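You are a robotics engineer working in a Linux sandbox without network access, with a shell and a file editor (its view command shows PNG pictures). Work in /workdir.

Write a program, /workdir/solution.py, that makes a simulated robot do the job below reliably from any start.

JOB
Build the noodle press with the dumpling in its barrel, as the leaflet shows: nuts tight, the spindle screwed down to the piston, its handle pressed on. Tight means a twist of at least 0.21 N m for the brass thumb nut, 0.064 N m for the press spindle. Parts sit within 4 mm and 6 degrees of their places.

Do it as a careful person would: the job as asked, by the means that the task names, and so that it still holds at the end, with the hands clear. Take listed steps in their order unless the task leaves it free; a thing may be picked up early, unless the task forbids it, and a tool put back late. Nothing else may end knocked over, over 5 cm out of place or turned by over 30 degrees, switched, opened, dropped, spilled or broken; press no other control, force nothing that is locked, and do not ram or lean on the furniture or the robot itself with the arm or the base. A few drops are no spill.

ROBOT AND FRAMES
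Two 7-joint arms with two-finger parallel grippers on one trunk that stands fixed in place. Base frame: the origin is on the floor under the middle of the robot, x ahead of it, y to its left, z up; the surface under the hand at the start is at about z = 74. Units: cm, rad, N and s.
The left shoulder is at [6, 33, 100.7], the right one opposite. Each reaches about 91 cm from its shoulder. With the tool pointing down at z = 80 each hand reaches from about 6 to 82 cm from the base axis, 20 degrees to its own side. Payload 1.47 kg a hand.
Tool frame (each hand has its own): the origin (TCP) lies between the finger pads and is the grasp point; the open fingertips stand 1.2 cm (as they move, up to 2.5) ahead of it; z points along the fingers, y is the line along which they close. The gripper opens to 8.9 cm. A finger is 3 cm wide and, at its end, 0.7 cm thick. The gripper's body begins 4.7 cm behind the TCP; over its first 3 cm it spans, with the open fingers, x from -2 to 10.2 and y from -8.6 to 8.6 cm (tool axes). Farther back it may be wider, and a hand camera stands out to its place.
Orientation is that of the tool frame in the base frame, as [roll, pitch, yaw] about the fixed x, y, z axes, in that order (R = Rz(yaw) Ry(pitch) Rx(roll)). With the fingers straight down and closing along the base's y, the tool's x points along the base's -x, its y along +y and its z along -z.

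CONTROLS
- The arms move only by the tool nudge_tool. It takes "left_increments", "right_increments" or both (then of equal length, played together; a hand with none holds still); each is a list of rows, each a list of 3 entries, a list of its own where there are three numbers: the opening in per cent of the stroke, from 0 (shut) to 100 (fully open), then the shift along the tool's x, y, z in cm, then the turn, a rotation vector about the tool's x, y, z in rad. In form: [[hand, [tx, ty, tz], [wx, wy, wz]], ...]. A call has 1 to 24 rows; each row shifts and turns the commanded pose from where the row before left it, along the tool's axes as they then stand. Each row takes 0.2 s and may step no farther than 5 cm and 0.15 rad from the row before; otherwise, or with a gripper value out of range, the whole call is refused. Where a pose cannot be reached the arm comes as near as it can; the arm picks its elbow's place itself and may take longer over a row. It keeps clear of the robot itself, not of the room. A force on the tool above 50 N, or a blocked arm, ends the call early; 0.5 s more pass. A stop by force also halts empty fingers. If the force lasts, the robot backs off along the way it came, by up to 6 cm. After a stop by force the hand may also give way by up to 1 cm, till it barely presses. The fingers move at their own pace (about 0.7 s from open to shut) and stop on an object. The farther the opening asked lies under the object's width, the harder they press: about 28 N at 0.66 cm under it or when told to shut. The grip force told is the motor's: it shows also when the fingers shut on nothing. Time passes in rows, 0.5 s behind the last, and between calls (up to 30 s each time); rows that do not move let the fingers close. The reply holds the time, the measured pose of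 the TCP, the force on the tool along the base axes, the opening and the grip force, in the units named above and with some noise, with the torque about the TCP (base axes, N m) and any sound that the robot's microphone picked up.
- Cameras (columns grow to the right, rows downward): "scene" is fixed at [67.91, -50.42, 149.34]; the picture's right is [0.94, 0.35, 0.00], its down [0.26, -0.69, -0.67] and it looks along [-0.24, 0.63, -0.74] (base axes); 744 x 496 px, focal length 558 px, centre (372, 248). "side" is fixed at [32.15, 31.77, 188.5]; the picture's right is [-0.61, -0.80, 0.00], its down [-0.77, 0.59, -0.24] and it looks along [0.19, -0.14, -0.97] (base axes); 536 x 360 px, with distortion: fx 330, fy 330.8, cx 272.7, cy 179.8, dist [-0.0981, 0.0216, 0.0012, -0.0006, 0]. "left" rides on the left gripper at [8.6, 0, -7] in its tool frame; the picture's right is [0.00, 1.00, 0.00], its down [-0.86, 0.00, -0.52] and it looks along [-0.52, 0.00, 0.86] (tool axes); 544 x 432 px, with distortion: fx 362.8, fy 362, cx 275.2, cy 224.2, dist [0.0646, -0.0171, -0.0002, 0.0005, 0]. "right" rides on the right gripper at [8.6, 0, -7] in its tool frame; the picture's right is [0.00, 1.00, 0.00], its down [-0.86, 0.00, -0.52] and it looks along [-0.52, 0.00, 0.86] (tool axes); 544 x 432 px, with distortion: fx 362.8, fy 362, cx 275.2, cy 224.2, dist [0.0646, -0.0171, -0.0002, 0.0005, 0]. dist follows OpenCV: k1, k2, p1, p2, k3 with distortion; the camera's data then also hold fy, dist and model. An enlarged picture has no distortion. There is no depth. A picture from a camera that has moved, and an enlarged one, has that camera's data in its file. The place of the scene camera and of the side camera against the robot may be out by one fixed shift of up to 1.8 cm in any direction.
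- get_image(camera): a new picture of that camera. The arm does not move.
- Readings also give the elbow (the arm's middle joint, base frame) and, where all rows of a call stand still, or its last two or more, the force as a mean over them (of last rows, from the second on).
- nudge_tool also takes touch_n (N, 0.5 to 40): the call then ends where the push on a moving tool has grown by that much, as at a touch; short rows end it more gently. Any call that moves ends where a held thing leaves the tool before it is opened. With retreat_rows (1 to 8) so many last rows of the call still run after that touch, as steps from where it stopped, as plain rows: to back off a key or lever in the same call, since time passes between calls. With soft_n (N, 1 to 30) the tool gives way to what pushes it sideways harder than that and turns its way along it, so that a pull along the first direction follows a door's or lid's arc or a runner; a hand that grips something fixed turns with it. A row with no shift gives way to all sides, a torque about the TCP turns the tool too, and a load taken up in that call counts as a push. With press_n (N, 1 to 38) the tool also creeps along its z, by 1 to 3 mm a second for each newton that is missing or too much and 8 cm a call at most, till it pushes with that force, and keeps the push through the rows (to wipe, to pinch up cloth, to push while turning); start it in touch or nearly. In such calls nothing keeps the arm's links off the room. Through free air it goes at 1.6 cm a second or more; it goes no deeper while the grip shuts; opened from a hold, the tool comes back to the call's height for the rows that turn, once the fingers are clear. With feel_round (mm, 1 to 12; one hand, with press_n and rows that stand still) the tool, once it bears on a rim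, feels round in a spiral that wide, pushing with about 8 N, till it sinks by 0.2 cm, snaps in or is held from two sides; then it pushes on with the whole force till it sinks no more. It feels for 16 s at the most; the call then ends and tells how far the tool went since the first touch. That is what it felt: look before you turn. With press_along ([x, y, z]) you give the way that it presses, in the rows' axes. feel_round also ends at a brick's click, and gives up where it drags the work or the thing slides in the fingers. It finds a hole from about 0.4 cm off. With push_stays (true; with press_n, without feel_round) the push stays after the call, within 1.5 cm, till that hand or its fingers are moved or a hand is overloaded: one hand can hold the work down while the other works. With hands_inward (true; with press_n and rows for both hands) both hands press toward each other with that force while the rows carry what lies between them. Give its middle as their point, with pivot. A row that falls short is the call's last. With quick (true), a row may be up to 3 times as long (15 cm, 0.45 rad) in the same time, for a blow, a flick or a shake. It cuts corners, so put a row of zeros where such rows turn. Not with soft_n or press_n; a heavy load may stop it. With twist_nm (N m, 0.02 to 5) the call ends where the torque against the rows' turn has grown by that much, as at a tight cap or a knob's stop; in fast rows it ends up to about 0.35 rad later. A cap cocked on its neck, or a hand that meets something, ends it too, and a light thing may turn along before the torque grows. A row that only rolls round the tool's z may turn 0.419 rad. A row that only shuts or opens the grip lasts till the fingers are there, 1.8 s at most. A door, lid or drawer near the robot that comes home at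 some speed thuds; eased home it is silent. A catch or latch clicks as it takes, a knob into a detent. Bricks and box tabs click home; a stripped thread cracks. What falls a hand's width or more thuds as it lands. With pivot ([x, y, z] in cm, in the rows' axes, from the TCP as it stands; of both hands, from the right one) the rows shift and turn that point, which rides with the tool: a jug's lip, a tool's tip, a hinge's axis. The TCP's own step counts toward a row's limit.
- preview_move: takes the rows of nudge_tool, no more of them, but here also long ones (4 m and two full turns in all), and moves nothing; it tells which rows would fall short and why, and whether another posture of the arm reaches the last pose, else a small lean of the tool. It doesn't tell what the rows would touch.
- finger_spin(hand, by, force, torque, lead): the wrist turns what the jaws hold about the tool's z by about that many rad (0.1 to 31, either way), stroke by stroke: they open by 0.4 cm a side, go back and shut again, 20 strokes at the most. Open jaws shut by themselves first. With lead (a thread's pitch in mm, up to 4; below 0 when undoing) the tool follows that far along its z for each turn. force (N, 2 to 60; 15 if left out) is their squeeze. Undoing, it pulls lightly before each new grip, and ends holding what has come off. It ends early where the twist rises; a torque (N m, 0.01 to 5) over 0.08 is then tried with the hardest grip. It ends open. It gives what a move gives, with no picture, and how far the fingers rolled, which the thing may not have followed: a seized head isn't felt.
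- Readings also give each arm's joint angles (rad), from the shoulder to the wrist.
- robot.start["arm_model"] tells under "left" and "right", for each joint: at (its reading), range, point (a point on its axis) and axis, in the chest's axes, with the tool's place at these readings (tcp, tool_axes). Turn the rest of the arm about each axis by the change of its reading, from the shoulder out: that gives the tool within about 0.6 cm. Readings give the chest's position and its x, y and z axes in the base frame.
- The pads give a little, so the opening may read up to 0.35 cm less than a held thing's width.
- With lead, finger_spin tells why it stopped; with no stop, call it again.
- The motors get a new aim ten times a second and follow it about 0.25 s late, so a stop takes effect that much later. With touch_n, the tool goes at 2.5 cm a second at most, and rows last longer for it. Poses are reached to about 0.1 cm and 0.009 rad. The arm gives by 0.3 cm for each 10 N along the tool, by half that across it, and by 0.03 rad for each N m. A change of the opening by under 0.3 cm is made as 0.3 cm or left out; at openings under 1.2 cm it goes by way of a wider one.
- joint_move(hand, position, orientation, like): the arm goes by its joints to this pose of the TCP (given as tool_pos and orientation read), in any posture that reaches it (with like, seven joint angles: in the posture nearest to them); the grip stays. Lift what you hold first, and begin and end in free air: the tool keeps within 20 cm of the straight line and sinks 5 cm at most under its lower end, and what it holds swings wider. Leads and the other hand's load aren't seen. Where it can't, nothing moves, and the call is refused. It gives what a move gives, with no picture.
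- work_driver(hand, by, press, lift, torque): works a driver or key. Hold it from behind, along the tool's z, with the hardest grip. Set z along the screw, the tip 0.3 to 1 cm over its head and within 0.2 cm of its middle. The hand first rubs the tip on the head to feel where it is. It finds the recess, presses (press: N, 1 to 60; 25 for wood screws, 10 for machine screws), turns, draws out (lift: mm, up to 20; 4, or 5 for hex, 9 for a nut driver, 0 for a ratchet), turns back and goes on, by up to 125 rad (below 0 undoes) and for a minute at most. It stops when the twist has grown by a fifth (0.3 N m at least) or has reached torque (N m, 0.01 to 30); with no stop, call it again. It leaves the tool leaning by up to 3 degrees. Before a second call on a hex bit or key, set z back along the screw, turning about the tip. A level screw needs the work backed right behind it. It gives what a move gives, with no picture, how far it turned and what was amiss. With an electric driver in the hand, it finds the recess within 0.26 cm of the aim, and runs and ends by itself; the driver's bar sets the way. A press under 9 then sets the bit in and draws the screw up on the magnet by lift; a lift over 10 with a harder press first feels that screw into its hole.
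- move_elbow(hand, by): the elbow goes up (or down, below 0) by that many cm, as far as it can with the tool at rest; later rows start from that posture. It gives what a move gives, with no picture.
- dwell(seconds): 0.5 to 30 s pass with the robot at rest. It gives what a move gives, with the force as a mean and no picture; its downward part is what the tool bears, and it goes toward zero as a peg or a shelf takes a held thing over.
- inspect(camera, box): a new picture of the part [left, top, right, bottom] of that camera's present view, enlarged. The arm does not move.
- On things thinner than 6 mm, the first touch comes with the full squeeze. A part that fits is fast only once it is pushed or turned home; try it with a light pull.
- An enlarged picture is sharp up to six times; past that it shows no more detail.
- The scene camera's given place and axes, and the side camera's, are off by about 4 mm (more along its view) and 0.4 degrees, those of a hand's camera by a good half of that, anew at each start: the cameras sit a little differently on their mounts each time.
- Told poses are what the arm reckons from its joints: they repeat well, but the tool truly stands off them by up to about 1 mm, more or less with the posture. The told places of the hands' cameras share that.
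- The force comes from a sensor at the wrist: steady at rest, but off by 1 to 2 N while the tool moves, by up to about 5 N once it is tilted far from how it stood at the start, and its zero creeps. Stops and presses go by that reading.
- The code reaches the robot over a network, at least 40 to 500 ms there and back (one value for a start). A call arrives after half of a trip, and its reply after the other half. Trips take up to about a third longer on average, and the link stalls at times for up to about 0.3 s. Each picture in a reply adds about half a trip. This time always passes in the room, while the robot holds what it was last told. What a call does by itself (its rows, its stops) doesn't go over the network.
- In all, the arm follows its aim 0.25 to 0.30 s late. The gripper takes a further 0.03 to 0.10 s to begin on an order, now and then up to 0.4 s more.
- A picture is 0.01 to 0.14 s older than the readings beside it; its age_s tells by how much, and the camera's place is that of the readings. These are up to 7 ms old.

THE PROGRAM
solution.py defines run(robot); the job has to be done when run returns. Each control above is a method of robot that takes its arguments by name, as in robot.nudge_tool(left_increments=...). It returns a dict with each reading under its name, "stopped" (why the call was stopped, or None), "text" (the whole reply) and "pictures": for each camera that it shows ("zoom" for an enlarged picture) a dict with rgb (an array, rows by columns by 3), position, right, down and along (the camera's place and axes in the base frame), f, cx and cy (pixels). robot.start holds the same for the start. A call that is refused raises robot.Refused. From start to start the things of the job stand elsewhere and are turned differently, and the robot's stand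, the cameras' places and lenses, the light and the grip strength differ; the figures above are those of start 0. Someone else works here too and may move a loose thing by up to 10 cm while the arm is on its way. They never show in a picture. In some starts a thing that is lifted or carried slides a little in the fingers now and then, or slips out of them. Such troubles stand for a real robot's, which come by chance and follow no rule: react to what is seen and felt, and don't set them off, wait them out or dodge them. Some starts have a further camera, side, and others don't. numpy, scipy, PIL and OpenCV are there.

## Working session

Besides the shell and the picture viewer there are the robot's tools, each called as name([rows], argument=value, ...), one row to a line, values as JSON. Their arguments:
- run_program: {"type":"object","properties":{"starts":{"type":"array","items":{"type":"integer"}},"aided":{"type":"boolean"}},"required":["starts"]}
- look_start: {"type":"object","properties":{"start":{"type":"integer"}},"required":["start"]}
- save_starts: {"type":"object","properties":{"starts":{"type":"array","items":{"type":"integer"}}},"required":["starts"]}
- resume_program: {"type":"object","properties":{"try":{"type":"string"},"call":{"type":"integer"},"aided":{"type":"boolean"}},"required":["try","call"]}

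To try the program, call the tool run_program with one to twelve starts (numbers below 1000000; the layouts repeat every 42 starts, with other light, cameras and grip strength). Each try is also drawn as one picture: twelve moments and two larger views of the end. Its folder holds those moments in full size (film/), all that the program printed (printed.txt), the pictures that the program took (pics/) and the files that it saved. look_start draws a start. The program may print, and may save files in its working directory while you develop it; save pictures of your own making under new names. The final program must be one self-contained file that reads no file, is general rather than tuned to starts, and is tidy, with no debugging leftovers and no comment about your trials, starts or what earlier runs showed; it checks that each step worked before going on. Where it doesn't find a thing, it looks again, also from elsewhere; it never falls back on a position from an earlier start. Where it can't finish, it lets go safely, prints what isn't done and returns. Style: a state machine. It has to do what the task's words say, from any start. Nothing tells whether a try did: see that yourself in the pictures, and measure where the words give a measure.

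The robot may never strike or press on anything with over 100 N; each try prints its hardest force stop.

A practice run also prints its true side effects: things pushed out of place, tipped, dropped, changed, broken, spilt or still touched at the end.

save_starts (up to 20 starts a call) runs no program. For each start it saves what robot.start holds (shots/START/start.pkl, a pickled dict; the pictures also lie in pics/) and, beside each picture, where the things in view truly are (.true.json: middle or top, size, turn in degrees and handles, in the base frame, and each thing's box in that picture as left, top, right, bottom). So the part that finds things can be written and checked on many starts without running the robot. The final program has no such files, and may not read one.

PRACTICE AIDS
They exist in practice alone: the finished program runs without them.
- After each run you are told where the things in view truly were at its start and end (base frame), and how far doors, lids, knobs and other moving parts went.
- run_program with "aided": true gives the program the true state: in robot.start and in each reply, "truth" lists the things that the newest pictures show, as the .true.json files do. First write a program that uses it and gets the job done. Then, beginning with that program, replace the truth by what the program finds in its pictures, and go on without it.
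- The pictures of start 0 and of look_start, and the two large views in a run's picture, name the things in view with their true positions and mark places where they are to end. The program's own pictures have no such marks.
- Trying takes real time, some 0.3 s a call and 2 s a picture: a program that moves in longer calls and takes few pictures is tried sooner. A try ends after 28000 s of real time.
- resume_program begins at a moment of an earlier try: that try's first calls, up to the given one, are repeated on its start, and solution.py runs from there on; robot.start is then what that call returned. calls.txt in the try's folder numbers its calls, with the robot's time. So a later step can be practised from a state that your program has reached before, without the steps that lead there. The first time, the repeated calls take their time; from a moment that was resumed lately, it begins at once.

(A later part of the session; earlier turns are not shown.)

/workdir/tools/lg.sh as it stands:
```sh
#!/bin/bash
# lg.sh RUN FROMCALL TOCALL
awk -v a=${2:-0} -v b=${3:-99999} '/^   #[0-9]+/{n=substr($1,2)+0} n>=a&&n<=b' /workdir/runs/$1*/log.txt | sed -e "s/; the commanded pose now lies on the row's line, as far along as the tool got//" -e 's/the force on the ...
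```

```bash
cd /workdir; tools/lg.sh 032_start3 50 108 | grep -v "^ #.*nudge [0-9]* p.*w3.0" | cut -c1-165; echo; tools/lg.sh 032_start10 60 69 | cut -c1-165;  tools/lg.sh 032_start10 80 89 | cut -c1-165
```

```text
 TRUE press leg [72.3, 6.3, 84.4] -91.0 0 [74.5, 94.4]
 track leg d[-0.14 -0.32 0.] r[0. 0. 0.] -> [72.11 6.06 74.5] yaw -0.7 like 0.66
 TRUE press leg [72.3, 6.3, 84.4] -91.0 0 [74.5, 94.4]
 track leg d[0.01 -0.04 0.] r[0. 0. 0.] -> [72.11 6.02 74.5] yaw -0.7 like 0.62
GRASP leg call 53 t 141 
 #54 [146.4] L nudge 19 {touch_n: 7} p[71.89 6.15 91.13] f[0. -0.3 -0.2] t[0.03 -0.02 0.01] w3.0 g0.1 q[0.3 1.27 -0.07] 
 #55 [147.6] L nudge 1 p[71.91 6.2 91.09] f[0.2 0.2 0.] t[0.17 -0.09 0.02] w0.8 g27.6 q[0.3 1.27 -0.06] 
 #56 [149.5] L nudge 5 p[71.83 6.12 94.61] f[0. -0.3 -2.] t[0.04 -0.02 0.] w0.8 g28.4 q[0.3 1.21 -0.07] 
ALIGN leg call 56 t 150 
 #57 [152.2] L nudge 8 p[69.49 27.47 97.34] f[0. -0.5 -1.6] t[0.06 -0.01 0.02] w0.8 g27.8 q[0.3 1.58 -0.46] 
 TRUE press leg [69.8, 27.5, 90.7] -90.0 0 [80.7, 100.6]
 track leg d[0.04 -0.16 -0.01] r[-0.26 -0.52 -0.01] -> [69.75 27.22 80.74] yaw -0.2 like 0.77
 track foot+ d[0.02 0.07 -0.] r[0. 0. -0.01] -> [61.03 24.81 74.] yaw -0.3 like 0.80
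 #59 [156.9] L nudge 14 {touch_n: 7} p[68.11 25.01 94.58] f[-0.2 -0.1 -1.7] t[0.01 -0.03 0.02] w0.8 g27.8 q[0.35 1.68 -0.4] 
 TRUE press leg [68.4, 25.0, 88.0] -90.0 0 [78.0, 97.9]
 track leg d[0.03 -0. -0.01] r[-0.11 -0.25 0.] -> [68.27 24.7 77.97] yaw -0.3 like 0.65
SEAT leg call 60 t 157 
 #61 [158.9] L nudge 2 {touch_n: 7} p[68.16 24.95 94.39] f[0.1 0. -1.5] t[0. 0.01 0.] w0.8 g27.6 q[0.35 1.67 -0.39] 
 #62 [162.9] L nudge 16 {touch_n: 5} p[68.23 24.91 92.72] f[-0.1 -0.5 -1.5] t[0.04 -0.03 0.02] w0.8 g28.1 q[0.34 1.7 -0.39] 
 #63 [167.4] L nudge 17 {touch_n: 14} p[68.35 24.88 92.15] f[0.3 -0.5 -0.1] t[-0.11 -0.03 -0.01] w0.8 g27.7 q[0.34 1.7 -0.39] stopped in row 17 : TOUCH
 gap 0.04
RELEASE leg call 63 t 167 
CHECK leg call 65 t 171 
 TRUE press leg [68.4, 25.0, 85.4] -90.0 0 [75.5, 95.4]
 TRUE press leg [68.4, 25.0, 85.4] -90.0 0 [75.5, 95.4]
 track foot+ d[0.01 -0.01 -0.] r[0. 0. 0.16] -> [61.05 24.8 74.] yaw -0.2 like 0.75
 fit leg d[-0. 0.03 -0.06] r[0.18 0.09 0.] -> [68.25 24.81 75.44] top [68.27 24.75 95.34] yaw -0.2 like 0.74
CHOOSE leg call 68 t 174 
REACH leg call 68 t 174 left lean 15 facing 330->150 
 TRUE press leg [72.2, -1.2, 84.4] -91.0 0 [74.5, 94.4]
 track leg d[-0.1 -0.31 0.] r[0. 0. 0.] -> [72.04 -1.45 74.5] yaw -0.7 like 0.56
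 TRUE press leg [72.2, -1.2, 84.4] -91.0 0 [74.5, 94.4]
 track leg d[-0.02 0. 0.] r[0. 0. 0.] -> [72.02 -1.45 74.5] yaw -0.7 like 0.57
GRASP leg call 73 t 183 
 #74 [188.3] L nudge 19 {touch_n: 7} p[71.79 -1.29 91.05] f[0. -0.2 -0.2] t[0.02 -0.01 0.01] w3.0 g0.1 q[0.3 1.03 0.05] 
 #75 [189.8] L nudge 1 p[71.79 -1.27 91.05] f[-0.1 -0.2 0.] t[0.06 -0.06 0.02] w0.8 g27.7 q[0.3 1.03 0.05] 
 #76 [191.6] L nudge 5 p[71.75 -1.35 94.57] f[0.1 0.1 -1.7] t[-0.01 0. -0.01] w0.8 g27.8 q[0.3 0.93 0.04] 
ALIGN leg call 76 t 192 
 #77 [194.8] L nudge 11 p[60.52 31.42 97.22] f[0.2 -0.3 -1.5] t[0.06 0.01 -0.01] w0.8 g28.5 q[0.59 1.72 -1.63] 
 TRUE press leg [60.6, 31.2, 90.6] -150.0 0 [80.7, 100.6]
 track leg d[-0.05 -0.17 0.01] r[-0.53 -0.12 -0.] -> [60.46 30.91 80.68] yaw -60.3 like 0.68
 track foot+ d[-0.01 0.02 -0.] r[0. 0. 0.15] -> [61.03 24.82 74.] yaw -0.0 like 0.76
 #79 [199.3] L nudge 13 {touch_n: 7} p[57.6 31.33 94.64] f[0.2 -0.4 -1.7] t[0.05 0. -0.01] w0.8 g27.9 q[0.59 1.89 -1.68] 
 TRUE press leg [57.7, 31.2, 88.0] -150.0 0 [78.1, 98.0]
 track leg d[0.01 0.08 -0.01] r[0.13 -0.04 0.] -> [57.5 31.03 78.09] yaw -60.3 like 0.64
 track foot+ d[-0.01 -0. -0.] r[0. 0. -0.06] -> [61.03 24.82 74.] yaw -0.1 like 0.74
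SEAT leg call 80 t 199 
 #81 [201.6] L nudge 2 {touch_n: 7} p[57.46 31.37 94.25] f[0. -0.4 -1.5] t[0.06 -0.01 0.] w0.8 g27.2 q[0.59 1.91 -1.67] 
 #82 [205.6] L nudge 15 {touch_n: 5} p[57.46 31.31 92.68] f[0.2 0.1 -1.9] t[-0.03 0.01 0.] w0.8 g28.0 q[0.58 1.94 -1.67] 
 #83 [209.6] L nudge 17 {touch_n: 14} p[57.52 31.24 92.06] f[0.1 0.1 -0.1] t[0.05 -0.01 0.] w0.8 g27.9 q[0.58 1.94 -1.67] stopped in row 16 : TOUCH
 gap 0.01
RELEASE leg call 83 t 210 
CHECK leg call 85 t 213 
 TRUE press leg [57.6, 31.2, 85.4] -150.0 0 [75.5, 95.4]
 TRUE press leg [57.6, 31.2, 85.4] -150.0 0 [75.5, 95.4]
 track foot+ d[0.01 -0.03 0.] r[0. 0. 0.] -> [61.04 24.79 74.] yaw -0.1 like 0.71
 fit leg d[-0.02 -0. 0.02] r[0.06 0.13 -0.] -> [57.43 31.03 75.52] top [57.48 31.01 95.42] yaw 119.9 like 0.59
CHOOSE leg call 88 t 215 
REACH leg call 88 t 215 right lean 15 facing 345->165 
 #89 [218.4] R nudge 1 p[43.97 -58.94 109.99] f[-0.1 -0.4 0.] t[0.07 -0.01 0.01] w2.96 g0.0 q[-0.48 1.73 0.03] 
 #91 [227.9] R nudge 17 p[69.67 -8.03 102.43] f[-0.2 -0.5 0.3] t[0.05 -0.01 0.01] w2.96 g0.1 q[0.01 1.1 0.75] 
 TRUE press leg [72.1, -8.7, 84.4] -91.0 0 [74.5, 94.4]
 track leg d[0.07 -0.02 0.] r[0. 0. 0.] -> [72.15 -8.67 74.5] yaw -0.7 like 0.50
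 #93 [230.3] R nudge 3 p[69.8 -7.97 99.33] f[-0.2 -0.1 -0.1] t[0. -0.02 0.] w2.96 g0.0 q[0.01 1.19 0.76] 
 TRUE press leg [72.1, -8.7, 84.4] -91.0 0 [74.5, 94.4]
 track leg d[-0.1 0.1 0.] r[0. 0. 0.] -> [72.06 -8.57 74.5] yaw -0.7 like 0.57
GRASP leg call 94 t 230 
 #95 [235.5] R nudge 19 {touch_n: 7} p[71.76 -8.48 91.07] f[-0.1 -0.2 0.] t[0.01 -0.01 0.01] w2.96 g0.0 q[-0. 1.25 0.77] 
 #96 [237.0] R nudge 1 p[71.77 -8.49 90.97] f[-0.1 -0.7 -0.1] t[0.03 -0.03 0.02] w0.76 g27.8 q[-0. 1.25 0.77] 
 #97 [238.9] R nudge 5 p[71.72 -8.53 94.52] f[-0.3 -0.6 -1.6] t[0.07 -0.04 0.02] w0.76 g28.0 q[0. 1.19 0.75] 
ALIGN leg call 97 t 239 
 #98 [242.3] R nudge 11 p[57.33 18.37 100.25] f[0. -0.4 -1.4] t[0.03 0. -0.01] w0.76 g27.9 q[0.28 0.93 0.08] 
 TRUE press leg [57.6, 18.6, 93.7] -30.0 0 [83.7, 103.6]
 track leg d[-0. 0.07 -0.03] r[0.35 -0.42 0.] -> [57.52 18.71 83.75] yaw 59.8 like 0.67
 track foot+ d[0.06 0.32 -0.] r[0. 0. 0.31] -> [61.1 25.11 74.] yaw 0.2 like 0.66
 #100 [247.9] R nudge 17 {touch_n: 7} p[57.32 18.64 94.49] f[-0.1 -0.7 -1.4] t[0.08 0. 0.02] w0.76 g27.6 q[0.27 1.05 0.09] 
 TRUE press leg [57.6, 18.8, 88.0] -29.0 0 [78.0, 98.0]
 track leg d[0.02 -0.01 -0.03] r[0.29 -0.33 0.] -> [57.43 18.75 77.96] yaw 60.4 like 0.69
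 track foot+ d[-0.04 -0.04 -0.] r[0. 0. -0.08] -> [61.06 25.07 74.] yaw 0.2 like 0.65
SEAT leg call 101 t 248 
 #102 [250.3] R nudge 2 {touch_n: 7} p[57.61 18.72 94.29] f[-0.1 -0.3 -1.6] t[0.02 -0.01 0.] w0.76 g28.1 q[0.27 1.04 0.09] 
 #103 [254.4] R nudge 16 {touch_n: 5} p[57.52 18.79 92.84] f[-0.1 -0.5 -1.4] t[0.07 0.05 0.02] w0.76 g28.3 q[0.27 1.07 0.09] 
 #104 [259.2] R nudge 19 {touch_n: 14} p[57.65 18.88 92.01] f[0.1 -1.1 0.] t[0.13 0.05 -0.01] w0.76 g27.8 q[0.26 1.07 0.1] stopped in row 19 : TOUCH
 gap -0.02
RELEASE leg call 104 t 259 
CHECK leg call 106 t 263 
 TRUE press leg [57.7, 19.4, 85.5] -38.0 1 [75.5, 95.5]
 TRUE press leg [62.2, -8.5, 84.4] -90.0 0 [74.5, 94.4]
 track leg d[-0.13 0.08 0.] r[0. 0. 0.] -> [62.19 -8.38 74.5] yaw 0.0 like 0.58
 #51 [120.6] L nudge 3 p[60.39 -6.55 99.3] f[-0.2 -0.9 0.1] t[0.13 -0.02 0.03] w2.99 g0.0 q[-0.04 1.37 -0.21] 
 TRUE press leg [62.2, -8.5, 84.4] -90.0 0 [74.5, 94.4]
 track leg d[0.05 -0. 0.] r[0. 0. 0.] -> [62.24 -8.38 74.5] yaw 0.0 like 0.57
GRASP leg call 52 t 121 
 #53 [125.3] L nudge 19 {touch_n: 7} p[62.07 -8.18 91.09] f[-0.1 -0.6 0.] t[0.09 0. 0.03] w2.99 g0.2 q[-0.07 1.38 -0.22] 
 #54 [126.5] L nudge 1 p[62.07 -8.18 91.07] f[0. -0.6 0.1] t[0.09 0.01 0.03] w0.75 g27.8 q[-0.07 1.38 -0.22] 
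 #55 [128.1] L nudge 5 p[62.05 -8.19 94.6] f[-0.3 -0.6 -1.6] t[0.09 -0.03 0.03] w0.75 g28.1 q[-0.07 1.32 -0.21] 
ALIGN leg call 55 t 128 
 #56 [131.2] L nudge 8 p[54.03 10.36 97.16] f[-0.1 -0.6 -1.5] t[0.08 -0.01 0.03] w0.75 g27.8 q[-0.12 2.07 -0.4] 
 TRUE press leg [54.3, 10.1, 90.5] -87.0 0 [80.6, 100.5]
 track leg d[0.03 0.12 -0.] r[0.07 0.15 0.01] -> [54.28 10.21 80.59] yaw 2.7 like 0.67
 track foot+ d[-0.01 -0.01 -0.] r[0. 0. -0.05] -> [51.06 10.05 74.] yaw 2.8 like 0.77
 #58 [136.6] L nudge 17 {touch_n: 7} p[58.13 10.55 94.68] f[-0.4 -0.8 -1.2] t[0.13 -0.03 0.05] w0.75 g27.9 q[-0.12 1.96 -0.46] 
 TRUE press leg [58.4, 10.3, 88.0] -87.0 0 [78.1, 98.0]
 track leg d[-0.01 -0.01 -0.01] r[-0.24 -0.03 0.] -> [58.37 10.38 78.1] yaw 2.7 like 0.68
SEAT leg call 59 t 137 
 #60 [137.9] L nudge 2 {touch_n: 7} p[57.97 10.54 94.29] f[-0.2 -0.6 -1.4] t[0.08 -0.02 0.03] w0.75 g27.6 q[-0.12 1.97 -0.44] 
 #61 [141.8] L nudge 16 {touch_n: 5} p[58.09 10.43 92.83] f[-0.5 -1. -1.3] t[0.15 -0.05 0.05] w0.75 g27.7 q[-0.12 1.98 -0.45] 
 #62 [146.2] L nudge 19 {touch_n: 14} p[58.31 10.28 92.1] f[-1.5 0.1 12.2] t[0.05 0.09 0.02] w0.75 g28.3 q[-0.12 1.99 -0.46] 
 gap 0.02
RELEASE leg call 62 t 146 
 #63 [148.1] L nudge 1 p[58.31 10.28 92.1] f[-0.3 -0.5 0.3] t[0.07 -0.02 0.03] w2.99 g0.1 q[-0.11 1.99 -0.46] 
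 #64 [149.9] L nudge 6 p[56.4 11.87 99.51] f[-0.5 -0.6 0.] t[0.08 -0.06 0.03] w2.99 g0.0 q[-0.12 1.96 -0.43] 
CHECK leg call 64 t 150 
 TRUE press leg [58.3, 10.3, 85.4] -87.0 0 [75.5, 95.4]
 #66 [152.1] L nudge 7 p[55.13 11.79 109.39] f[-1.7 -0.8 -1.] t[0.05 -0.26 0.14] w2.99 g0.1 q[-0.06 2.09 0.01] 
 TRUE press leg [58.3, 10.3, 85.4] -87.0 0 [75.5, 95.4]
 track foot+ d[0.03 -0. -0.] r[0. 0. 0.14] -> [51.09 10.05 74.] yaw 2.9 like 0.76
 fit leg d[-0.03 -0.03 -0.06] r[-0.11 0.21 -0.] -> [58.25 10.38 75.44] top [58.33 10.42 95.34] yaw 2.9 like 0.75
CHOOSE leg call 67 t 152 
REACH leg call 67 t 152 right lean 0 facing 60->330 
 #68 [154.8] R nudge 1 p[43.88 -58.93 109.92] f[-0.3 0.2 -0.3] t[-0.03 -0.05 0.] w2.99 g0.1 q[-0.32 1.73 0.02] 
 #69 [158.4] L nudge 15 p[43.8 58.98 110.23] f[0.3 -0.3 0.2] t[0.04 0.03 -0.01] w2.99 g0.1 q[-0.53 1.72 0.03] 
 #70 [159.2] L nudge 1 p[44.02 58.88 110.01] f[0.4 -0.2 0.6] t[0.02 0.05 -0.01] w2.99 g0.0 q[-0.53 1.72 0.02] 
 #71 [163.4] R nudge 14 p[62.34 -16.09 102.45] f[-0.4 0. 0.] t[0. -0.07 0.01] w2.99 g0.0 q[0.14 1.36 -0.72] 
 TRUE press leg [62.2, -16.0, 84.4] -90.0 0 [74.5, 94.4]
 track leg d[-0.09 0.03 0.] r[0. 0. 0.] -> [62.21 -15.97 74.5] yaw 0.0 like 0.40
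 #73 [165.7] R nudge 3 p[62.18 -15.84 99.35] f[-0.5 0.2 -0.2] t[-0.02 -0.06 0.] w2.99 g0.0 q[0.14 1.45 -0.71] 
 TRUE press leg [62.2, -16.0, 84.4] -90.0 0 [74.5, 94.4]
 track leg d[-0.01 -0.04 0.] r[0. 0. 0.] -> [62.2 -16.02 74.5] yaw 0.0 like 0.37
GRASP leg call 74 t 166 
 #75 [170.4] R nudge 19 {touch_n: 7} p[62.21 -16.06 90.73] f[-0.3 -0.4 -0.4] t[0.08 -0.03 0.01] w2.99 g0.0 q[0.14 1.62 -0.72] 
 #76 [171.6] R nudge 1 p[62.19 -16.09 90.81] f[0.2 -0.4 -0.4] t[0.03 -0.05 0.01] w0.82 g27.8 q[0.14 1.62 -0.72] 
 #77 [173.3] R nudge 5 p[62.14 -16.03 94.26] f[-0.2 0. -1.8] t[0. -0.04 0.] w0.82 g28.0 q[0.14 1.56 -0.73] 
ALIGN leg call 77 t 173 
 #78 [176.3] R nudge 11 p[44.52 12.99 96.95] f[-0.3 -0.1 -1.7] t[0.01 -0.04 0.01] w0.82 g27.8 q[0.39 1.43 -0.64] 
 TRUE press leg [44.5, 13.1, 90.6] -57.0 0 [80.6, 100.5]
 track leg d[0.07 0.03 0.] r[-0.04 0.14 -0.] -> [44.51 13.09 80.64] yaw 32.5 like 0.62
 track foot+ d[0.07 -0.18 -0.] r[0. 0. -0.16] -> [51.16 9.87 74.] yaw 2.8 like 0.71
 #80 [180.9] R nudge 17 {touch_n: 7} p[47.41 15.73 94.33] f[-0.3 0.3 -1.5] t[-0.04 -0.05 0.01] w0.82 g27.9 q[0.37 1.23 -0.65] 
 TRUE press leg [47.4, 15.8, 88.0] -57.0 0 [78.0, 97.9]
 track leg d[-0.05 0.02 0.] r[0.05 0.12 0.] -> [47.33 15.81 78.03] yaw 33.0 like 0.60
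 track foot+ d[0.04 -0.04 0.] r[0. 0. 0.3] -> [51.2 9.83 74.] yaw 3.1 like 0.68
SEAT leg call 81 t 181 
 #82 [182.7] R nudge 2 {touch_n: 7} p[47.34 15.73 93.99] f[0.1 0.1 -1.9] t[-0.01 0.01 0.] w0.82 g28.3 q[0.37 1.24 -0.64] 
 #83 [186.3] R nudge 15 {touch_n: 5} p[47.34 15.83 92.43] f[-0.3 -0.1 -1.7] t[0.04 -0.05 0.] w0.82 g28.0 q[0.37 1.27 -0.64] 
 #84 [190.3] R nudge 17 {touch_n: 14} p[47.31 15.94 91.8] f[-1.7 -1. 10.6] t[-0.14 0.08 0.01] w0.82 g27.4 q[0.37 1.29 -0.64] 
 gap -0.00
RELEASE leg call 84 t 190 
 #85 [192.1] R nudge 1 p[47.3 15.94 91.79] f[-0.5 0.3 -0.3] t[-0.05 -0.08 0.] w2.99 g0.1 q[0.37 1.29 -0.64] 
 #86 [194.0] R nudge 6 p[47.33 15.71 99.5] f[-0.4 0.3 -0.5] t[-0.03 -0.07 0.01] w2.99 g0.1 q[0.38 1.1 -0.66] 
CHECK leg call 86 t 194 
 TRUE press leg [47.2, 16.0, 85.4] -57.0 0 [75.5, 95.4]
 #88 [195.7] R nudge 5 p[50.05 14.71 110.05] f[-0.3 0.1 0.] t[-0.01 -0.04 -0.01] w2.99 g0.0 q[0.42 1.04 -0.67] 
 TRUE press leg [47.2, 16.0, 85.4] -57.0 0 [75.5, 95.4]
 track foot+ d[-0.07 0.09 -0.] r[0. 0. -0.16] -> [51.13 9.91 74.] yaw 2.9 like 0.65
 fit leg d[-0.03 0.06 -0.02] r[0.21 0.09 -0.] -> [47.19 16.02 75.48] top [47.22 15.95 95.38] yaw 122.9 like 0.56
CHOOSE leg call 89 t 196 
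REACH leg call 89 t 196 right lean 0 facing 345->165 
 #90 [198.0] R nudge 1 p[50.04 14.71 110.01] f[-0.4 0. -0.3] t[0.02 -0.06 -0.01] w2.99 g0.1 q[0.42 1.04 -0.67] 
 #91 [202.1] R nudge 17 p[62.14 -23.63 102.2] f[-0.2 -0.2 0.] t[0.04 -0.04 0.01] w2.99 g0.2 q[-0.01 1.47 0.42] 
 TRUE press leg [62.2, -23.5, 84.4] -90.0 0 [74.5, 94.4]
 track leg d[-0.06 -0.01 0.] r[0. 0. 0.] -> [62.21 -23.59 74.5] yaw 0.0 like 0.34
 #93 [203.5] R nudge 3 p[62.15 -23.58 99.43] f[-0.3 0.1 -0.1] t[-0.02 -0.04 0.] w2.99 g0.1 q[-0.01 1.54 0.43] 
 TRUE press leg [62.2, -23.5, 84.4] -90.0 0 [74.5, 94.4]
 track leg d[0.01 -0.01 0.] r[0. 0. 0.] -> [62.22 -23.61 74.5] yaw 0.0 like 0.34
GRASP leg call 94 t 204 
 #95 [208.2] R nudge 19 {touch_n: 7} p[62.27 -23.66 90.74] f[-0.1 0. 0.1] t[0. -0.02 0.] w2.99 g0.1 q[-0.01 1.71 0.43] 
 #96 [209.4] R nudge 1 p[62.27 -23.64 90.73] f[0. 0.6 0.3] t[0.09 -0.04 0.] w0.75 g27.7 q[-0.01 1.71 0.43] 
 #97 [211.1] R nudge 5 p[62.2 -23.63 94.24] f[-0.1 0.4 -1.5] t[-0.05 -0.02 0.] w0.75 g27.9 q[-0.01 1.65 0.43] 
ALIGN leg call 97 t 211 
 #98 [214.2] R nudge 12 p[47.93 3.59 96.87] f[-0.4 -0.1 -1.6] t[0.01 -0.06 0.] w0.75 g27.5 q[0.3 1.67 -0.05] 
 TRUE press leg [47.9, 3.5, 90.6] -27.0 0 [80.6, 100.6]
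 track leg d[-0.03 0.01 -0.] r[0.13 0.04 0.] -> [47.92 3.5 80.64] yaw 62.8 like 0.45
 track foot+ d[0. 0. -0.] r[0. 0. -0.72] -> [51.13 9.92 74.] yaw 2.2 like 0.66
 #100 [217.2] R nudge 9 {touch_n: 7} p[47.85 3.61 94.36] f[-0.4 0. -1.4] t[0. -0.06 0.01] w0.75 g28.1 q[0.3 1.72 -0.03] 
 TRUE press leg [47.8, 3.5, 88.1] -28.0 0 [78.1, 98.0]
 track leg d[0.01 0.02 -0.] r[0.06 -0.04 0.] -> [47.82 3.52 78.13] yaw 62.3 like 0.51
 track foot+ d[-0.03 0.02 -0.] r[0. 0. -0.16] -> [51.11 9.94 74.] yaw 2.0 like 0.64
SEAT leg call 101 t 217 
 #102 [218.9] R nudge 2 {touch_n: 7} p[47.71 3.69 93.91] f[0. 0.1 -1.6] t[-0.02 0. 0.01] w0.75 g28.2 q[0.3 1.73 -0.02] 
 #103 [222.5] R nudge 15 {touch_n: 5} p[47.77 3.68 92.44] f[-0.3 0.2 -1.5] t[0. -0.09 0.] w0.75 g28.2 q[0.3 1.75 -0.02] 
 #104 [226.9] R nudge 18 {touch_n: 14} p[47.86 3.77 91.73] f[0.5 -0.3 0.] t[-0.01 -0.15 0.01] w0.75 g27.3 q[0.3 1.76 -0.02] stopped in row 18 : TOUCH
 gap -0.00
RELEASE leg call 104 t 227 
 #105 [227.9] R nudge 1 p[47.77 3.68 91.71] f[-0.2 0.1 -0.1] t[-0.01 -0.03 0.01] w2.99 g0.0 q[0.3 1.76 -0.02] 
 #106 [229.7] R nudge 6 p[47.72 3.71 100.35] f[-0.6 0. -0.2] t[-0.01 -0.09 0.01] w2.99 g0.1 q[0.31 1.58 -0.04] 
CHECK leg call 106 t 230 
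 TRUE press leg [47.8, 3.6, 85.4] -28.0 0 [75.5, 95.4]
 #108 [232.1] R nudge 7 p[47.2 5. 109.74] f[-0.2 -0.1 -0.3] t[0.05 -0.06 0.] w2.99 g0.1 q[0.31 1.99 -0.05] 

 #60 [138.8] L nudge 18 {touch_n: 7} p[57.65 24.71 94.33] f[0.2 0. -1.2] t[0. 0.04 0.01] w0.81 g28.4 q[-0.11 1.86 0.6] 
 TRUE press leg [57.5, 24.6, 88.0] -3.0 0 [78.1, 98.0]
 track leg d[0.01 0.01 0.] r[0.27 -0.22 0.] -> [57.51 24.51 78.07] yaw 86.7 like 0.65
 track foot+ d[-0.04 -0.01 -0.] r[0. 0. -0.01] -> [50.19 24.97 74.] yaw -3.3 like 0.77
SEAT leg call 61 t 139 
 #62 [140.5] L nudge 2 {touch_n: 7} p[57.61 24.78 93.96] f[0.1 -0.1 -1.1] t[0.02 0.02 0.] w0.81 g27.7 q[-0.11 1.85 0.59] 
 #63 [144.3] L nudge 16 {touch_n: 5} p[57.66 24.8 92.52] f[0.2 0. -1.3] t[-0.01 -0.04 0.01] w0.81 g27.6 q[-0.11 1.88 0.59] 
 #64 [148.7] L nudge 19 {touch_n: 14} p[57.65 24.79 91.76] f[0.3 0.4 0.3] t[0.02 -0.06 0.01] w0.81 g27.8 q[-0.11 1.9 0.59] stopped in row 19 : TOUCH
 gap 0.00
RELEASE leg call 64 t 149 
 #65 [149.7] L nudge 1 p[57.66 24.79 91.76] f[-0.1 -0.1 0.2] t[0.02 0. 0.01] w3.0 g0.1 q[-0.11 1.89 0.59] 
 #66 [151.5] L nudge 6 p[57.71 24.91 100.46] f[0.3 -0.3 0.] t[0.04 0.05 0.] w3.0 g0.0 q[-0.11 1.72 0.6] 
CHECK leg call 66 t 152 
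 TRUE press leg [58.1, 24.6, 85.4] -4.0 0 [75.5, 95.4]
 #68 [153.5] L nudge 5 p[60.73 26.47 109.32] f[0. -0.1 -0.1] t[0.02 0.01 0.] w3.0 g0.0 q[-0.13 1.33 0.63] 
 TRUE press leg [58.1, 24.6, 85.4] -4.0 0 [75.5, 95.4]
 track foot+ d[0.59 -0.08 -0.] r[0. 0. -0.55] -> [50.78 24.9 74.] yaw -3.8 like 0.73
 fit leg d[-0.01 0.07 0.01] r[0.11 0.33 -0.] -> [57.95 24.49 75.51] top [58.07 24.45 95.41] yaw -3.8 like 0.64
CHOOSE leg call 69 t 154 
REACH leg call 69 t 154 left lean 0 facing 300->210 
 #80 [175.8] L nudge 17 {touch_n: 7} p[47.67 31.15 94.38] f[0.3 -0.4 -1.3] t[0.05 0.04 0.01] w0.81 g27.4 q[-0.03 2.28 -0.54] 
 TRUE press leg [47.7, 31.2, 88.1] -64.0 1 [78.1, 98.0]
 track leg d[-0.05 -0.2 -0.] r[-0.38 -0.21 0.] -> [47.61 31.03 78.12] yaw 26.4 like 0.55
 track foot+ d[-0.02 0.03 -0.] r[0. 0. -0.02] -> [50.76 24.88 74.] yaw -3.6 like 0.75
SEAT leg call 81 t 176 
 #82 [177.4] L nudge 2 {touch_n: 7} p[47.71 31.33 94.07] f[0.3 -0.1 -1.4] t[0.02 0.04 0.] w0.81 g28.2 q[-0.03 2.28 -0.54] 
 #83 [181.4] L nudge 17 {touch_n: 5} p[47.72 31.32 92.49] f[-0.1 0.1 -1.] t[-0.02 -0.01 0.] w0.81 g27.4 q[-0.03 2.31 -0.54] 
 #84 [185.4] L nudge 18 {touch_n: 14} p[47.79 31.25 91.76] f[0.5 0.3 -0.1] t[0. -0.02 0.] w0.81 g27.8 q[-0.03 2.32 -0.54] stopped in row 17 : TOUCH
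 gap -0.00
RELEASE leg call 84 t 185 
 #85 [186.4] L nudge 1 p[47.71 31.34 91.79] f[0.4 0. 0.4] t[0. 0.07 0.] w3.0 g0.0 q[-0.03 2.32 -0.54] 
 #86 [188.2] L nudge 6 p[47.63 31.24 100.5] f[-0.9 -0.1 -0.1] t[0.02 -0.11 0.] w3.0 g0.0 q[-0.03 2.15 -0.53] 
CHECK leg call 86 t 188 
 TRUE press leg [48.1, 32.1, 85.5] -57.0 0 [75.5, 95.4]
 #88 [190.7] L nudge 8 p[47.71 32.04 109.52] f[-0.2 0. 0.4] t[0.01 -0.02 0.03] w3.0 g0.1 q[-0.25 2.27 -1.] 
 TRUE press leg [48.1, 32.0, 85.4] -57.0 0 [75.5, 95.4]
 track foot+ d[1.14 1.02 -0.] r[0. 0. 6.36] -> [51.91 25.9 74.] yaw 2.7 like 0.61
 fit leg d[-0. -0.03 -0.] r[-0.05 0.07 0.] -> [48.01 31.93 75.5] top [48.04 31.95 95.4] yaw 122.7 like 0.5
CHOOSE leg call 89 t 191 
REACH leg call 89 t 191 left lean 15 facing 330->60 
```

```bash
cd /workdir; wc -l src/*.py; cat src/a_geometry.py src/b_parts.py
```

```text
  197 src/a_geometry.py
  125 src/b_parts.py
  402 src/c_vision.py
  166 src/d_arm.py
  234 src/e_plan.py
  513 src/f_job.py
 1637 total
"""Builds the noodle press from the parts on the two trays, in the leaflet's order.

Parts are found by fitting their drawn shapes to the edges in the hand cameras' pictures.
Lengths are in cm, angles in rad, forces in N and twists in N m.
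"""
import contextlib
import copy
import enum
import functools
import itertools
import math
import re
from dataclasses import dataclass

import cv2
import numpy as np
from scipy.spatial.transform import Rotation

# ---------------------------------------------------------------------------- geometry

UP = np.array([0.0, 0.0, 1.0])
THIRD = 2 * math.pi / 3
rad = math.radians
norm = np.linalg.norm


def rot(vector):
    return Rotation.from_rotvec(vector).as_matrix()


def rotvec(matrix):
    return Rotation.from_matrix(matrix).as_rotvec()


def wrap(angle, period=2 * math.pi):
    return (angle + period / 2) % period - period / 2


def polar(radius, angle, z=0.0):
    return np.array([radius * math.cos(angle), radius * math.sin(angle), z])


def heading(vector):
    return math.atan2(vector[1], vector[0])


class Pose:
    """A place p and a turn R; `a @ b` chains two poses and `a(points)` maps points."""

    def __init__(self, p=(0, 0, 0), R=None):
        self.p = np.array(p, float)
        self.R = np.eye(3) if R is None else R

    def __matmul__(self, other):
        return Pose(self.p + self.R @ other.p, self.R @ other.R)

    def __call__(self, points):
        return np.asarray(points) @ self.R.T + self.p

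    def __add__(self, shift):
        return Pose(self.p + shift, self.R)

    def local(self, points):
        return (np.asarray(points) - self.p) @ self.R

    def inverse(self):
        return Pose(-self.R.T @ self.p, self.R.T)

    @property
    def yaw(self):
        return math.atan2(self.R[1, 0] - self.R[0, 1], self.R[0, 0] + self.R[1, 1])

    @property
    def tilt(self):
        return math.acos(min(1.0, max(-1.0, self.R[2, 2])))


def upright(p=(0, 0, 0), yaw=0.0):
    return Pose(p, rot(yaw * UP))


def tool_axes(facing, lean=0.0, roll=0.0):
    """Fingers down, the camera on the side `facing`, then leant that way and rolled sideways."""
    return rot(facing * UP) @ rot([roll, 0, 0]) @ rot([0, -lean, 0]) @ np.diag([1.0, -1, -1])


class Prism:
    """A convex polygon, grown by a radius that changes with height: (z, radius) pairs."""

    def __init__(self, profile, corners=((0, 0),), pose=None, hole=False):
        self.z, self.r = np.array(profile, float).T
        self.corners = np.array(corners, float)[:, :2]
        self.pose = pose or Pose()
        self.hole = hole

    def distance(self, points):
        """Roughly the distance of points from the surface, below zero inside."""
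        points = self.pose.local(points)
        x, y, z = points[..., 0], points[..., 1], points[..., 2]
        if len(self.corners) == 1:
            across = np.hypot(x - self.corners[0, 0], y - self.corners[0, 1])
        else:
            across, inside = np.inf, len(self.corners) > 2
            for a, b in zip(self.corners, np.roll(self.corners, -1, 0)):
                (ex, ey), dx, dy = b - a, x - a[0], y - a[1]
                t = np.clip((dx * ex + dy * ey) / (ex * ex + ey * ey), 0, 1)
                across = np.minimum(across, np.hypot(dx - t * ex, dy - t * ey))
                inside = inside & (ex * dy > ey * dx)
            across = np.where(inside, -across, across)
        ends = np.maximum(self.z[0] - z, z - self.z[-1]) - (0.1 if self.hole else 0)
        return np.maximum(across - np.interp(z, self.z, self.r), ends)

    def ring(self, z, radius, spacing):
        """Points round the prism at one height, and the tangents there."""
        def middles(length, least=0):
            count = max(least, round(length / spacing))
            return (np.arange(count) + 0.5) / max(count, 1)

        points, angles = [], []
        after = np.roll(self.corners, -1, 0)
        bend = 2 * math.pi / len(self.corners)
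        for a, b in zip(self.corners, after):
            normal = heading(b - a) - math.pi / 2
            run = middles(norm(b - a), 2 if norm(b - a) else 0)
            arc = middles(radius * bend, round(bend * 1.3) if radius else 0)
            points += [a + run[:, None] * (b - a), np.tile(b, (len(arc), 1))]
            angles += [np.full(len(run), normal), normal + bend * arc]
        angles = np.concatenate(angles)
        cos, sin, zero = np.cos(angles), np.sin(angles), np.zeros(len(angles))
        points = np.c_[np.concatenate(points) + radius * np.c_[cos, sin], zero + z]
        return self.pose(points), np.c_[-sin, cos, zero] @ self.pose.R.T

    def flanks(self, eye, spacing):
        """Points on the outline of a round prism's side as seen from eye, and the tangents."""
        eye = self.pose.local(eye) - [*self.corners[0], 0]
        for z0, z1, r0, r1 in zip(self.z, self.z[1:], self.r, self.r[1:]):
            if len(self.corners) > 1 or self.hole or z1 - z0 < spacing / 2:
                continue
            slope = (r1 - r0) / (z1 - z0)
            cosine = (r0 + slope * (eye[2] - z0)) / (norm(eye[:2]) + 1e-9)
            count = round((z1 - z0) / spacing + 0.5)
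            t = ((np.arange(count) + 0.5) / count)[:, None]
            for side in (-1, 1) if abs(cosine) < 1 else ():
                angle = heading(eye) + side * math.acos(cosine)
                a, b = polar(r0, angle, z0), polar(r1, angle, z1)
                points = a + t * (b - a) + [*self.corners[0], 0]
                yield self.pose(points), np.tile(self.pose.R @ (b - a) / norm(b - a), (count, 1))


class Shape:
    """Prisms less the holes in them.

    It looks the same after a turn by period (0: after any turn). Of a smooth shape only the
    outline shows as an edge.
    """

    def __init__(self, *prisms, period=0.0, smooth=False):
        self.prisms, self.period, self.smooth = prisms, period, smooth
        skin, rings = [], []
        for prism in prisms:
            levels = np.union1d(prism.z[[0, -1]], np.arange(prism.z[0], prism.z[-1], 0.8))
            skin += [prism.ring(z, np.interp(z, prism.z, prism.r), 0.8)[0] for z in levels]
            for z, radius in zip(prism.z, prism.r):
                points, tangents = prism.ring(z, radius, 0.2 + 0.04 * (radius + np.ptp(prism.corners)))
                solids = [other for other in prisms if other is not prism and not (other.hole or prism.hole)]
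                free = np.ones(len(points), bool)
                for other in solids:
                    free &= other.distance(points + (0.01 if z < prism.z[-1] else -0.01) * UP) > 0
                rings.append((points[free], tangents[free]))
        self.skin, self.rings = np.concatenate(skin), rings
        self.height = self.skin[:, 2].max()
        self.radius = norm(self.skin[:, :2], axis=1).max()
        self.middle = self.height / 2 * UP

    def distance(self, points):
        distance = np.inf
        for prism in self.prisms:
            own = prism.distance(points)
            distance = np.maximum(distance, -own) if prism.hole else np.minimum(distance, own)
        return distance

    def hides(self, points, eye, through=False):
        """Which points the shape hides from eye (with through: also which it stands behind)."""
        rays = eye - points
        rays /= norm(rays, axis=1, keepdims=True)
        steps = np.r_[0.06:0.7:0.12, 0.8:4:0.25, 4:max(self.height, self.radius) + 4:0.5]
        steps = np.r_[steps, -steps[:16]] if through else steps
        return self.distance(points[:, None] + steps[:, None] * rays[:, None]).min(1) < -0.012

    def edges(self, eye):
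        """Points on the edges that show from eye, and their tangents, in the shape's frame."""
        found = self.rings + [flank for prism in self.prisms for flank in prism.flanks(eye, 0.4)]
        points, tangents = (np.concatenate(each) for each in zip(*found))
        rays = eye - points
        seen = np.abs((rays * tangents).sum(1)) < 0.9 * norm(rays, axis=1) + (np.abs(tangents[:, 2]) > 0.9) * 99
        seen &= (np.abs(self.distance(points)) < 0.03) & ~self.hides(points, eye, self.smooth)
        return points[seen], tangents[seen]


# ------------------------------------------------------------------------------- parts

TABLE = 74.0        # height of the table's top
TRAY = 74.4         # height of the trays' floors
RIM = 75.4          # height of the trays' rims
LEG_CIRCLE = 7.2    # from the press's axis to its legs
DISH_WALL = 0.64    # how far from its axis the fingers lie on the dish's wall
CORNERS = [polar(LEG_CIRCLE, k * THIRD) for k in range(3)]


def tube(radius, z0, z1, **rest):
    return Prism([(z0, radius), (z1, radius)], **rest)


def square(side):
    return [polar(side / math.sqrt(2), (k + 0.5) * math.pi / 2) for k in range(4)]


SHAPES = {
    "foot": Shape(
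        Prism([(0, 9.8), (1.0, 9.8), (1.4, 9.3)]), tube(4.8, 1.4, 1.7), tube(4.42, 1.6, 1.7, hole=True),
        *[tube(1.4, 1.4, 3.2, corners=[c]) for c in CORNERS],
        *[tube(0, 0.5, 3.2, corners=square(1.02), pose=upright(c, heading(c)), hole=True) for c in CORNERS],
        period=THIRD),
    "dish": Shape(Prism([(0, 4.2), (1.7, 5.2)]), Prism([(0.25, 4.0), (1.7, 5.05)], hole=True)),
    "leg": Shape(
        tube(0, 0, 1.7, corners=square(1.0)), tube(0.83, 1.7, 7.68), Prism([(7.68, 0.39), (19.9, 0.39)])),
    "plate": Shape(
        tube(1.6, 0, 0.8, corners=CORNERS), tube(3.07, 0, 0.8, hole=True),
        *[tube(0.44, 0, 0.8, corners=[c], hole=True) for c in CORNERS], period=THIRD),
    "cup": Shape(tube(3.01, 0, 2.38), tube(3.49, 0.8, 1.0), tube(2.74, 0.42, 2.38, hole=True)),
    "barrel": Shape(tube(2.68, 0, 6.18), tube(2.39, 0, 6.18, hole=True)),
    "dumpling": Shape(
        Prism([(0, 1.3), (0.1, 1.7), (0.4, 2.0), (0.8, 2.1), (2.6, 2.1), (3.0, 2.0), (3.3, 1.7), (3.4, 1.3)]),
        smooth=True),
    "piston": Shape(tube(2.3, 0, 1.2), tube(0.79, 1.2, 5.15)),
    "sleeve": Shape(tube(0.79, 0, 9.48), tube(0.44, 0, 9.48, hole=True)),
    "yoke": Shape(
        *[tube(1.25, 0, 0.8, corners=[(0, 0, 0), c]) for c in CORNERS], tube(1.68, 0, 1.95),
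        tube(0.7, 0, 1.95, hole=True), *[tube(0.44, 0, 0.8, corners=[c], hole=True) for c in CORNERS],
        period=THIRD),
    "nut": Shape(tube(0.75, 0, 0.42), tube(1.35, 0.42, 1.38), tube(0.44, 0, 1.38, hole=True)),
    "spindle": Shape(tube(0.65, 0, 6.05), tube(1.46, 6.05, 7.25), tube(0.49, 7.25, 8.5)),
    "handle": Shape(
        tube(1.08, 0, 2.47),
        *[tube(radius, start, end, pose=Pose(1.75 * UP, rot([side * math.pi / 2, 0, 0])))
          for side in (-1, 1) for radius, start, end in ((0.37, 0.5, 3.1), (0.78, 3.0, 7.5))],
        period=math.pi),
    "holder": Shape(tube(1.3, 0, 2.0)),
}


@dataclass(eq=False)
class Body:
    """A part and where it is believed to be."""
    kind: str
    pose: Pose

    @property
    def shape(self):
        return SHAPES[self.kind]

    @property
    def middle(self):
        return self.pose(self.shape.middle)

    @property
    def top(self):
        return self.pose(self.shape.height * UP)

    @property
    def skin(self):
        return self.pose(self.shape.skin)


@dataclass
class Thread:
    home: float     # height of the part's underside above the table when it is tight
    pitch: float
    tight: float    # the least twist that it has to take


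@dataclass
class Step:
    """One picture of the leaflet."""
    kind: str
    guide: str              # the part that it goes on or in
    seat: float             # height of its underside above the table where it is let go
    entry: float            # how far it slides along its guide on the way there
    width: float            # between the pads
    opening: float          # of the fingers as they come and go
    tips: float             # height of the lowest fingertip above its underside
    leans: tuple = (0,)     # of the hand that holds it, in degrees
    push: float = 8.0       # that seats it
    squeeze: tuple = (0,)   # the openings asked as the fingers close
    count: int = 1
    thread: Thread = None
    probes: tuple = ()      # flat spots beside its place, on which its lower end can be felt

    @property
    def back(self):
        """How far along its axis the hand comes in on the part."""
        return SHAPES[self.kind].height - self.tips + 2.5


LEAFLET = [
    Step("dish", "foot", 1.4, 0.6, 0.5, 1.6, 1.06, (1, -1), push=4),
    Step("leg", "foot", 1.5, 1.7, 0.8, 3.0, 13.7, (0, 15, 30, 40), push=14, count=3,
         probes=((0, 3, -0.1), (0, -3, -0.1))),
    Step("plate", "leg", 9.2, 12.2, 2.54, 3.5, 0.15),
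    Step("cup", "plate", 9.2, 0.8, 6.04, 7.8, 1.15, (0, 15, -15)),
    Step("barrel", "cup", 9.6, 2.0, 5.35, 7.3, 3.2, (0, 15, -15, 30)),
    Step("dumpling", "barrel", 14.2, 1.6, 4.2, 5.8, 1.8, (0, 15, -15, 30), push=0, squeeze=(3.85, 3.53)),
    Step("piston", "barrel", 13.0, 2.8, 1.6, 3.5, 3.1, (0, 15, -15, 25), push=3),
    Step("sleeve", "leg", 10.0, 11.4, 1.58, 3.5, 6.0, (0, 15, 30, 40), count=3),
    Step("yoke", "leg", 19.5, 1.9, 3.38, 5.0, 0.95, (0, 8, -8)),
    Step("nut", "leg", 21.04, 0.4, 2.77, 4.4, 0.3, (0, 10, -10, 20), push=4, count=3,
         thread=Thread(20.3, 0.125, 0.21)),
    Step("spindle", "yoke", 20.35, 1.15, 2.89, 4.6, 5.0, (0, 15, 30, 40), push=4,
         thread=Thread(18.2, 0.35, 0.064), probes=[polar(3.2, k * THIRD, -0.05) for k in range(3)]),
    Step("handle", "spindle", 25.5, 1.2, 2.2, 4.0, 0.9, (0, 10, -10, 20, -20), push=19),
]
STEPS = {step.kind: step for step in LEAFLET}
```

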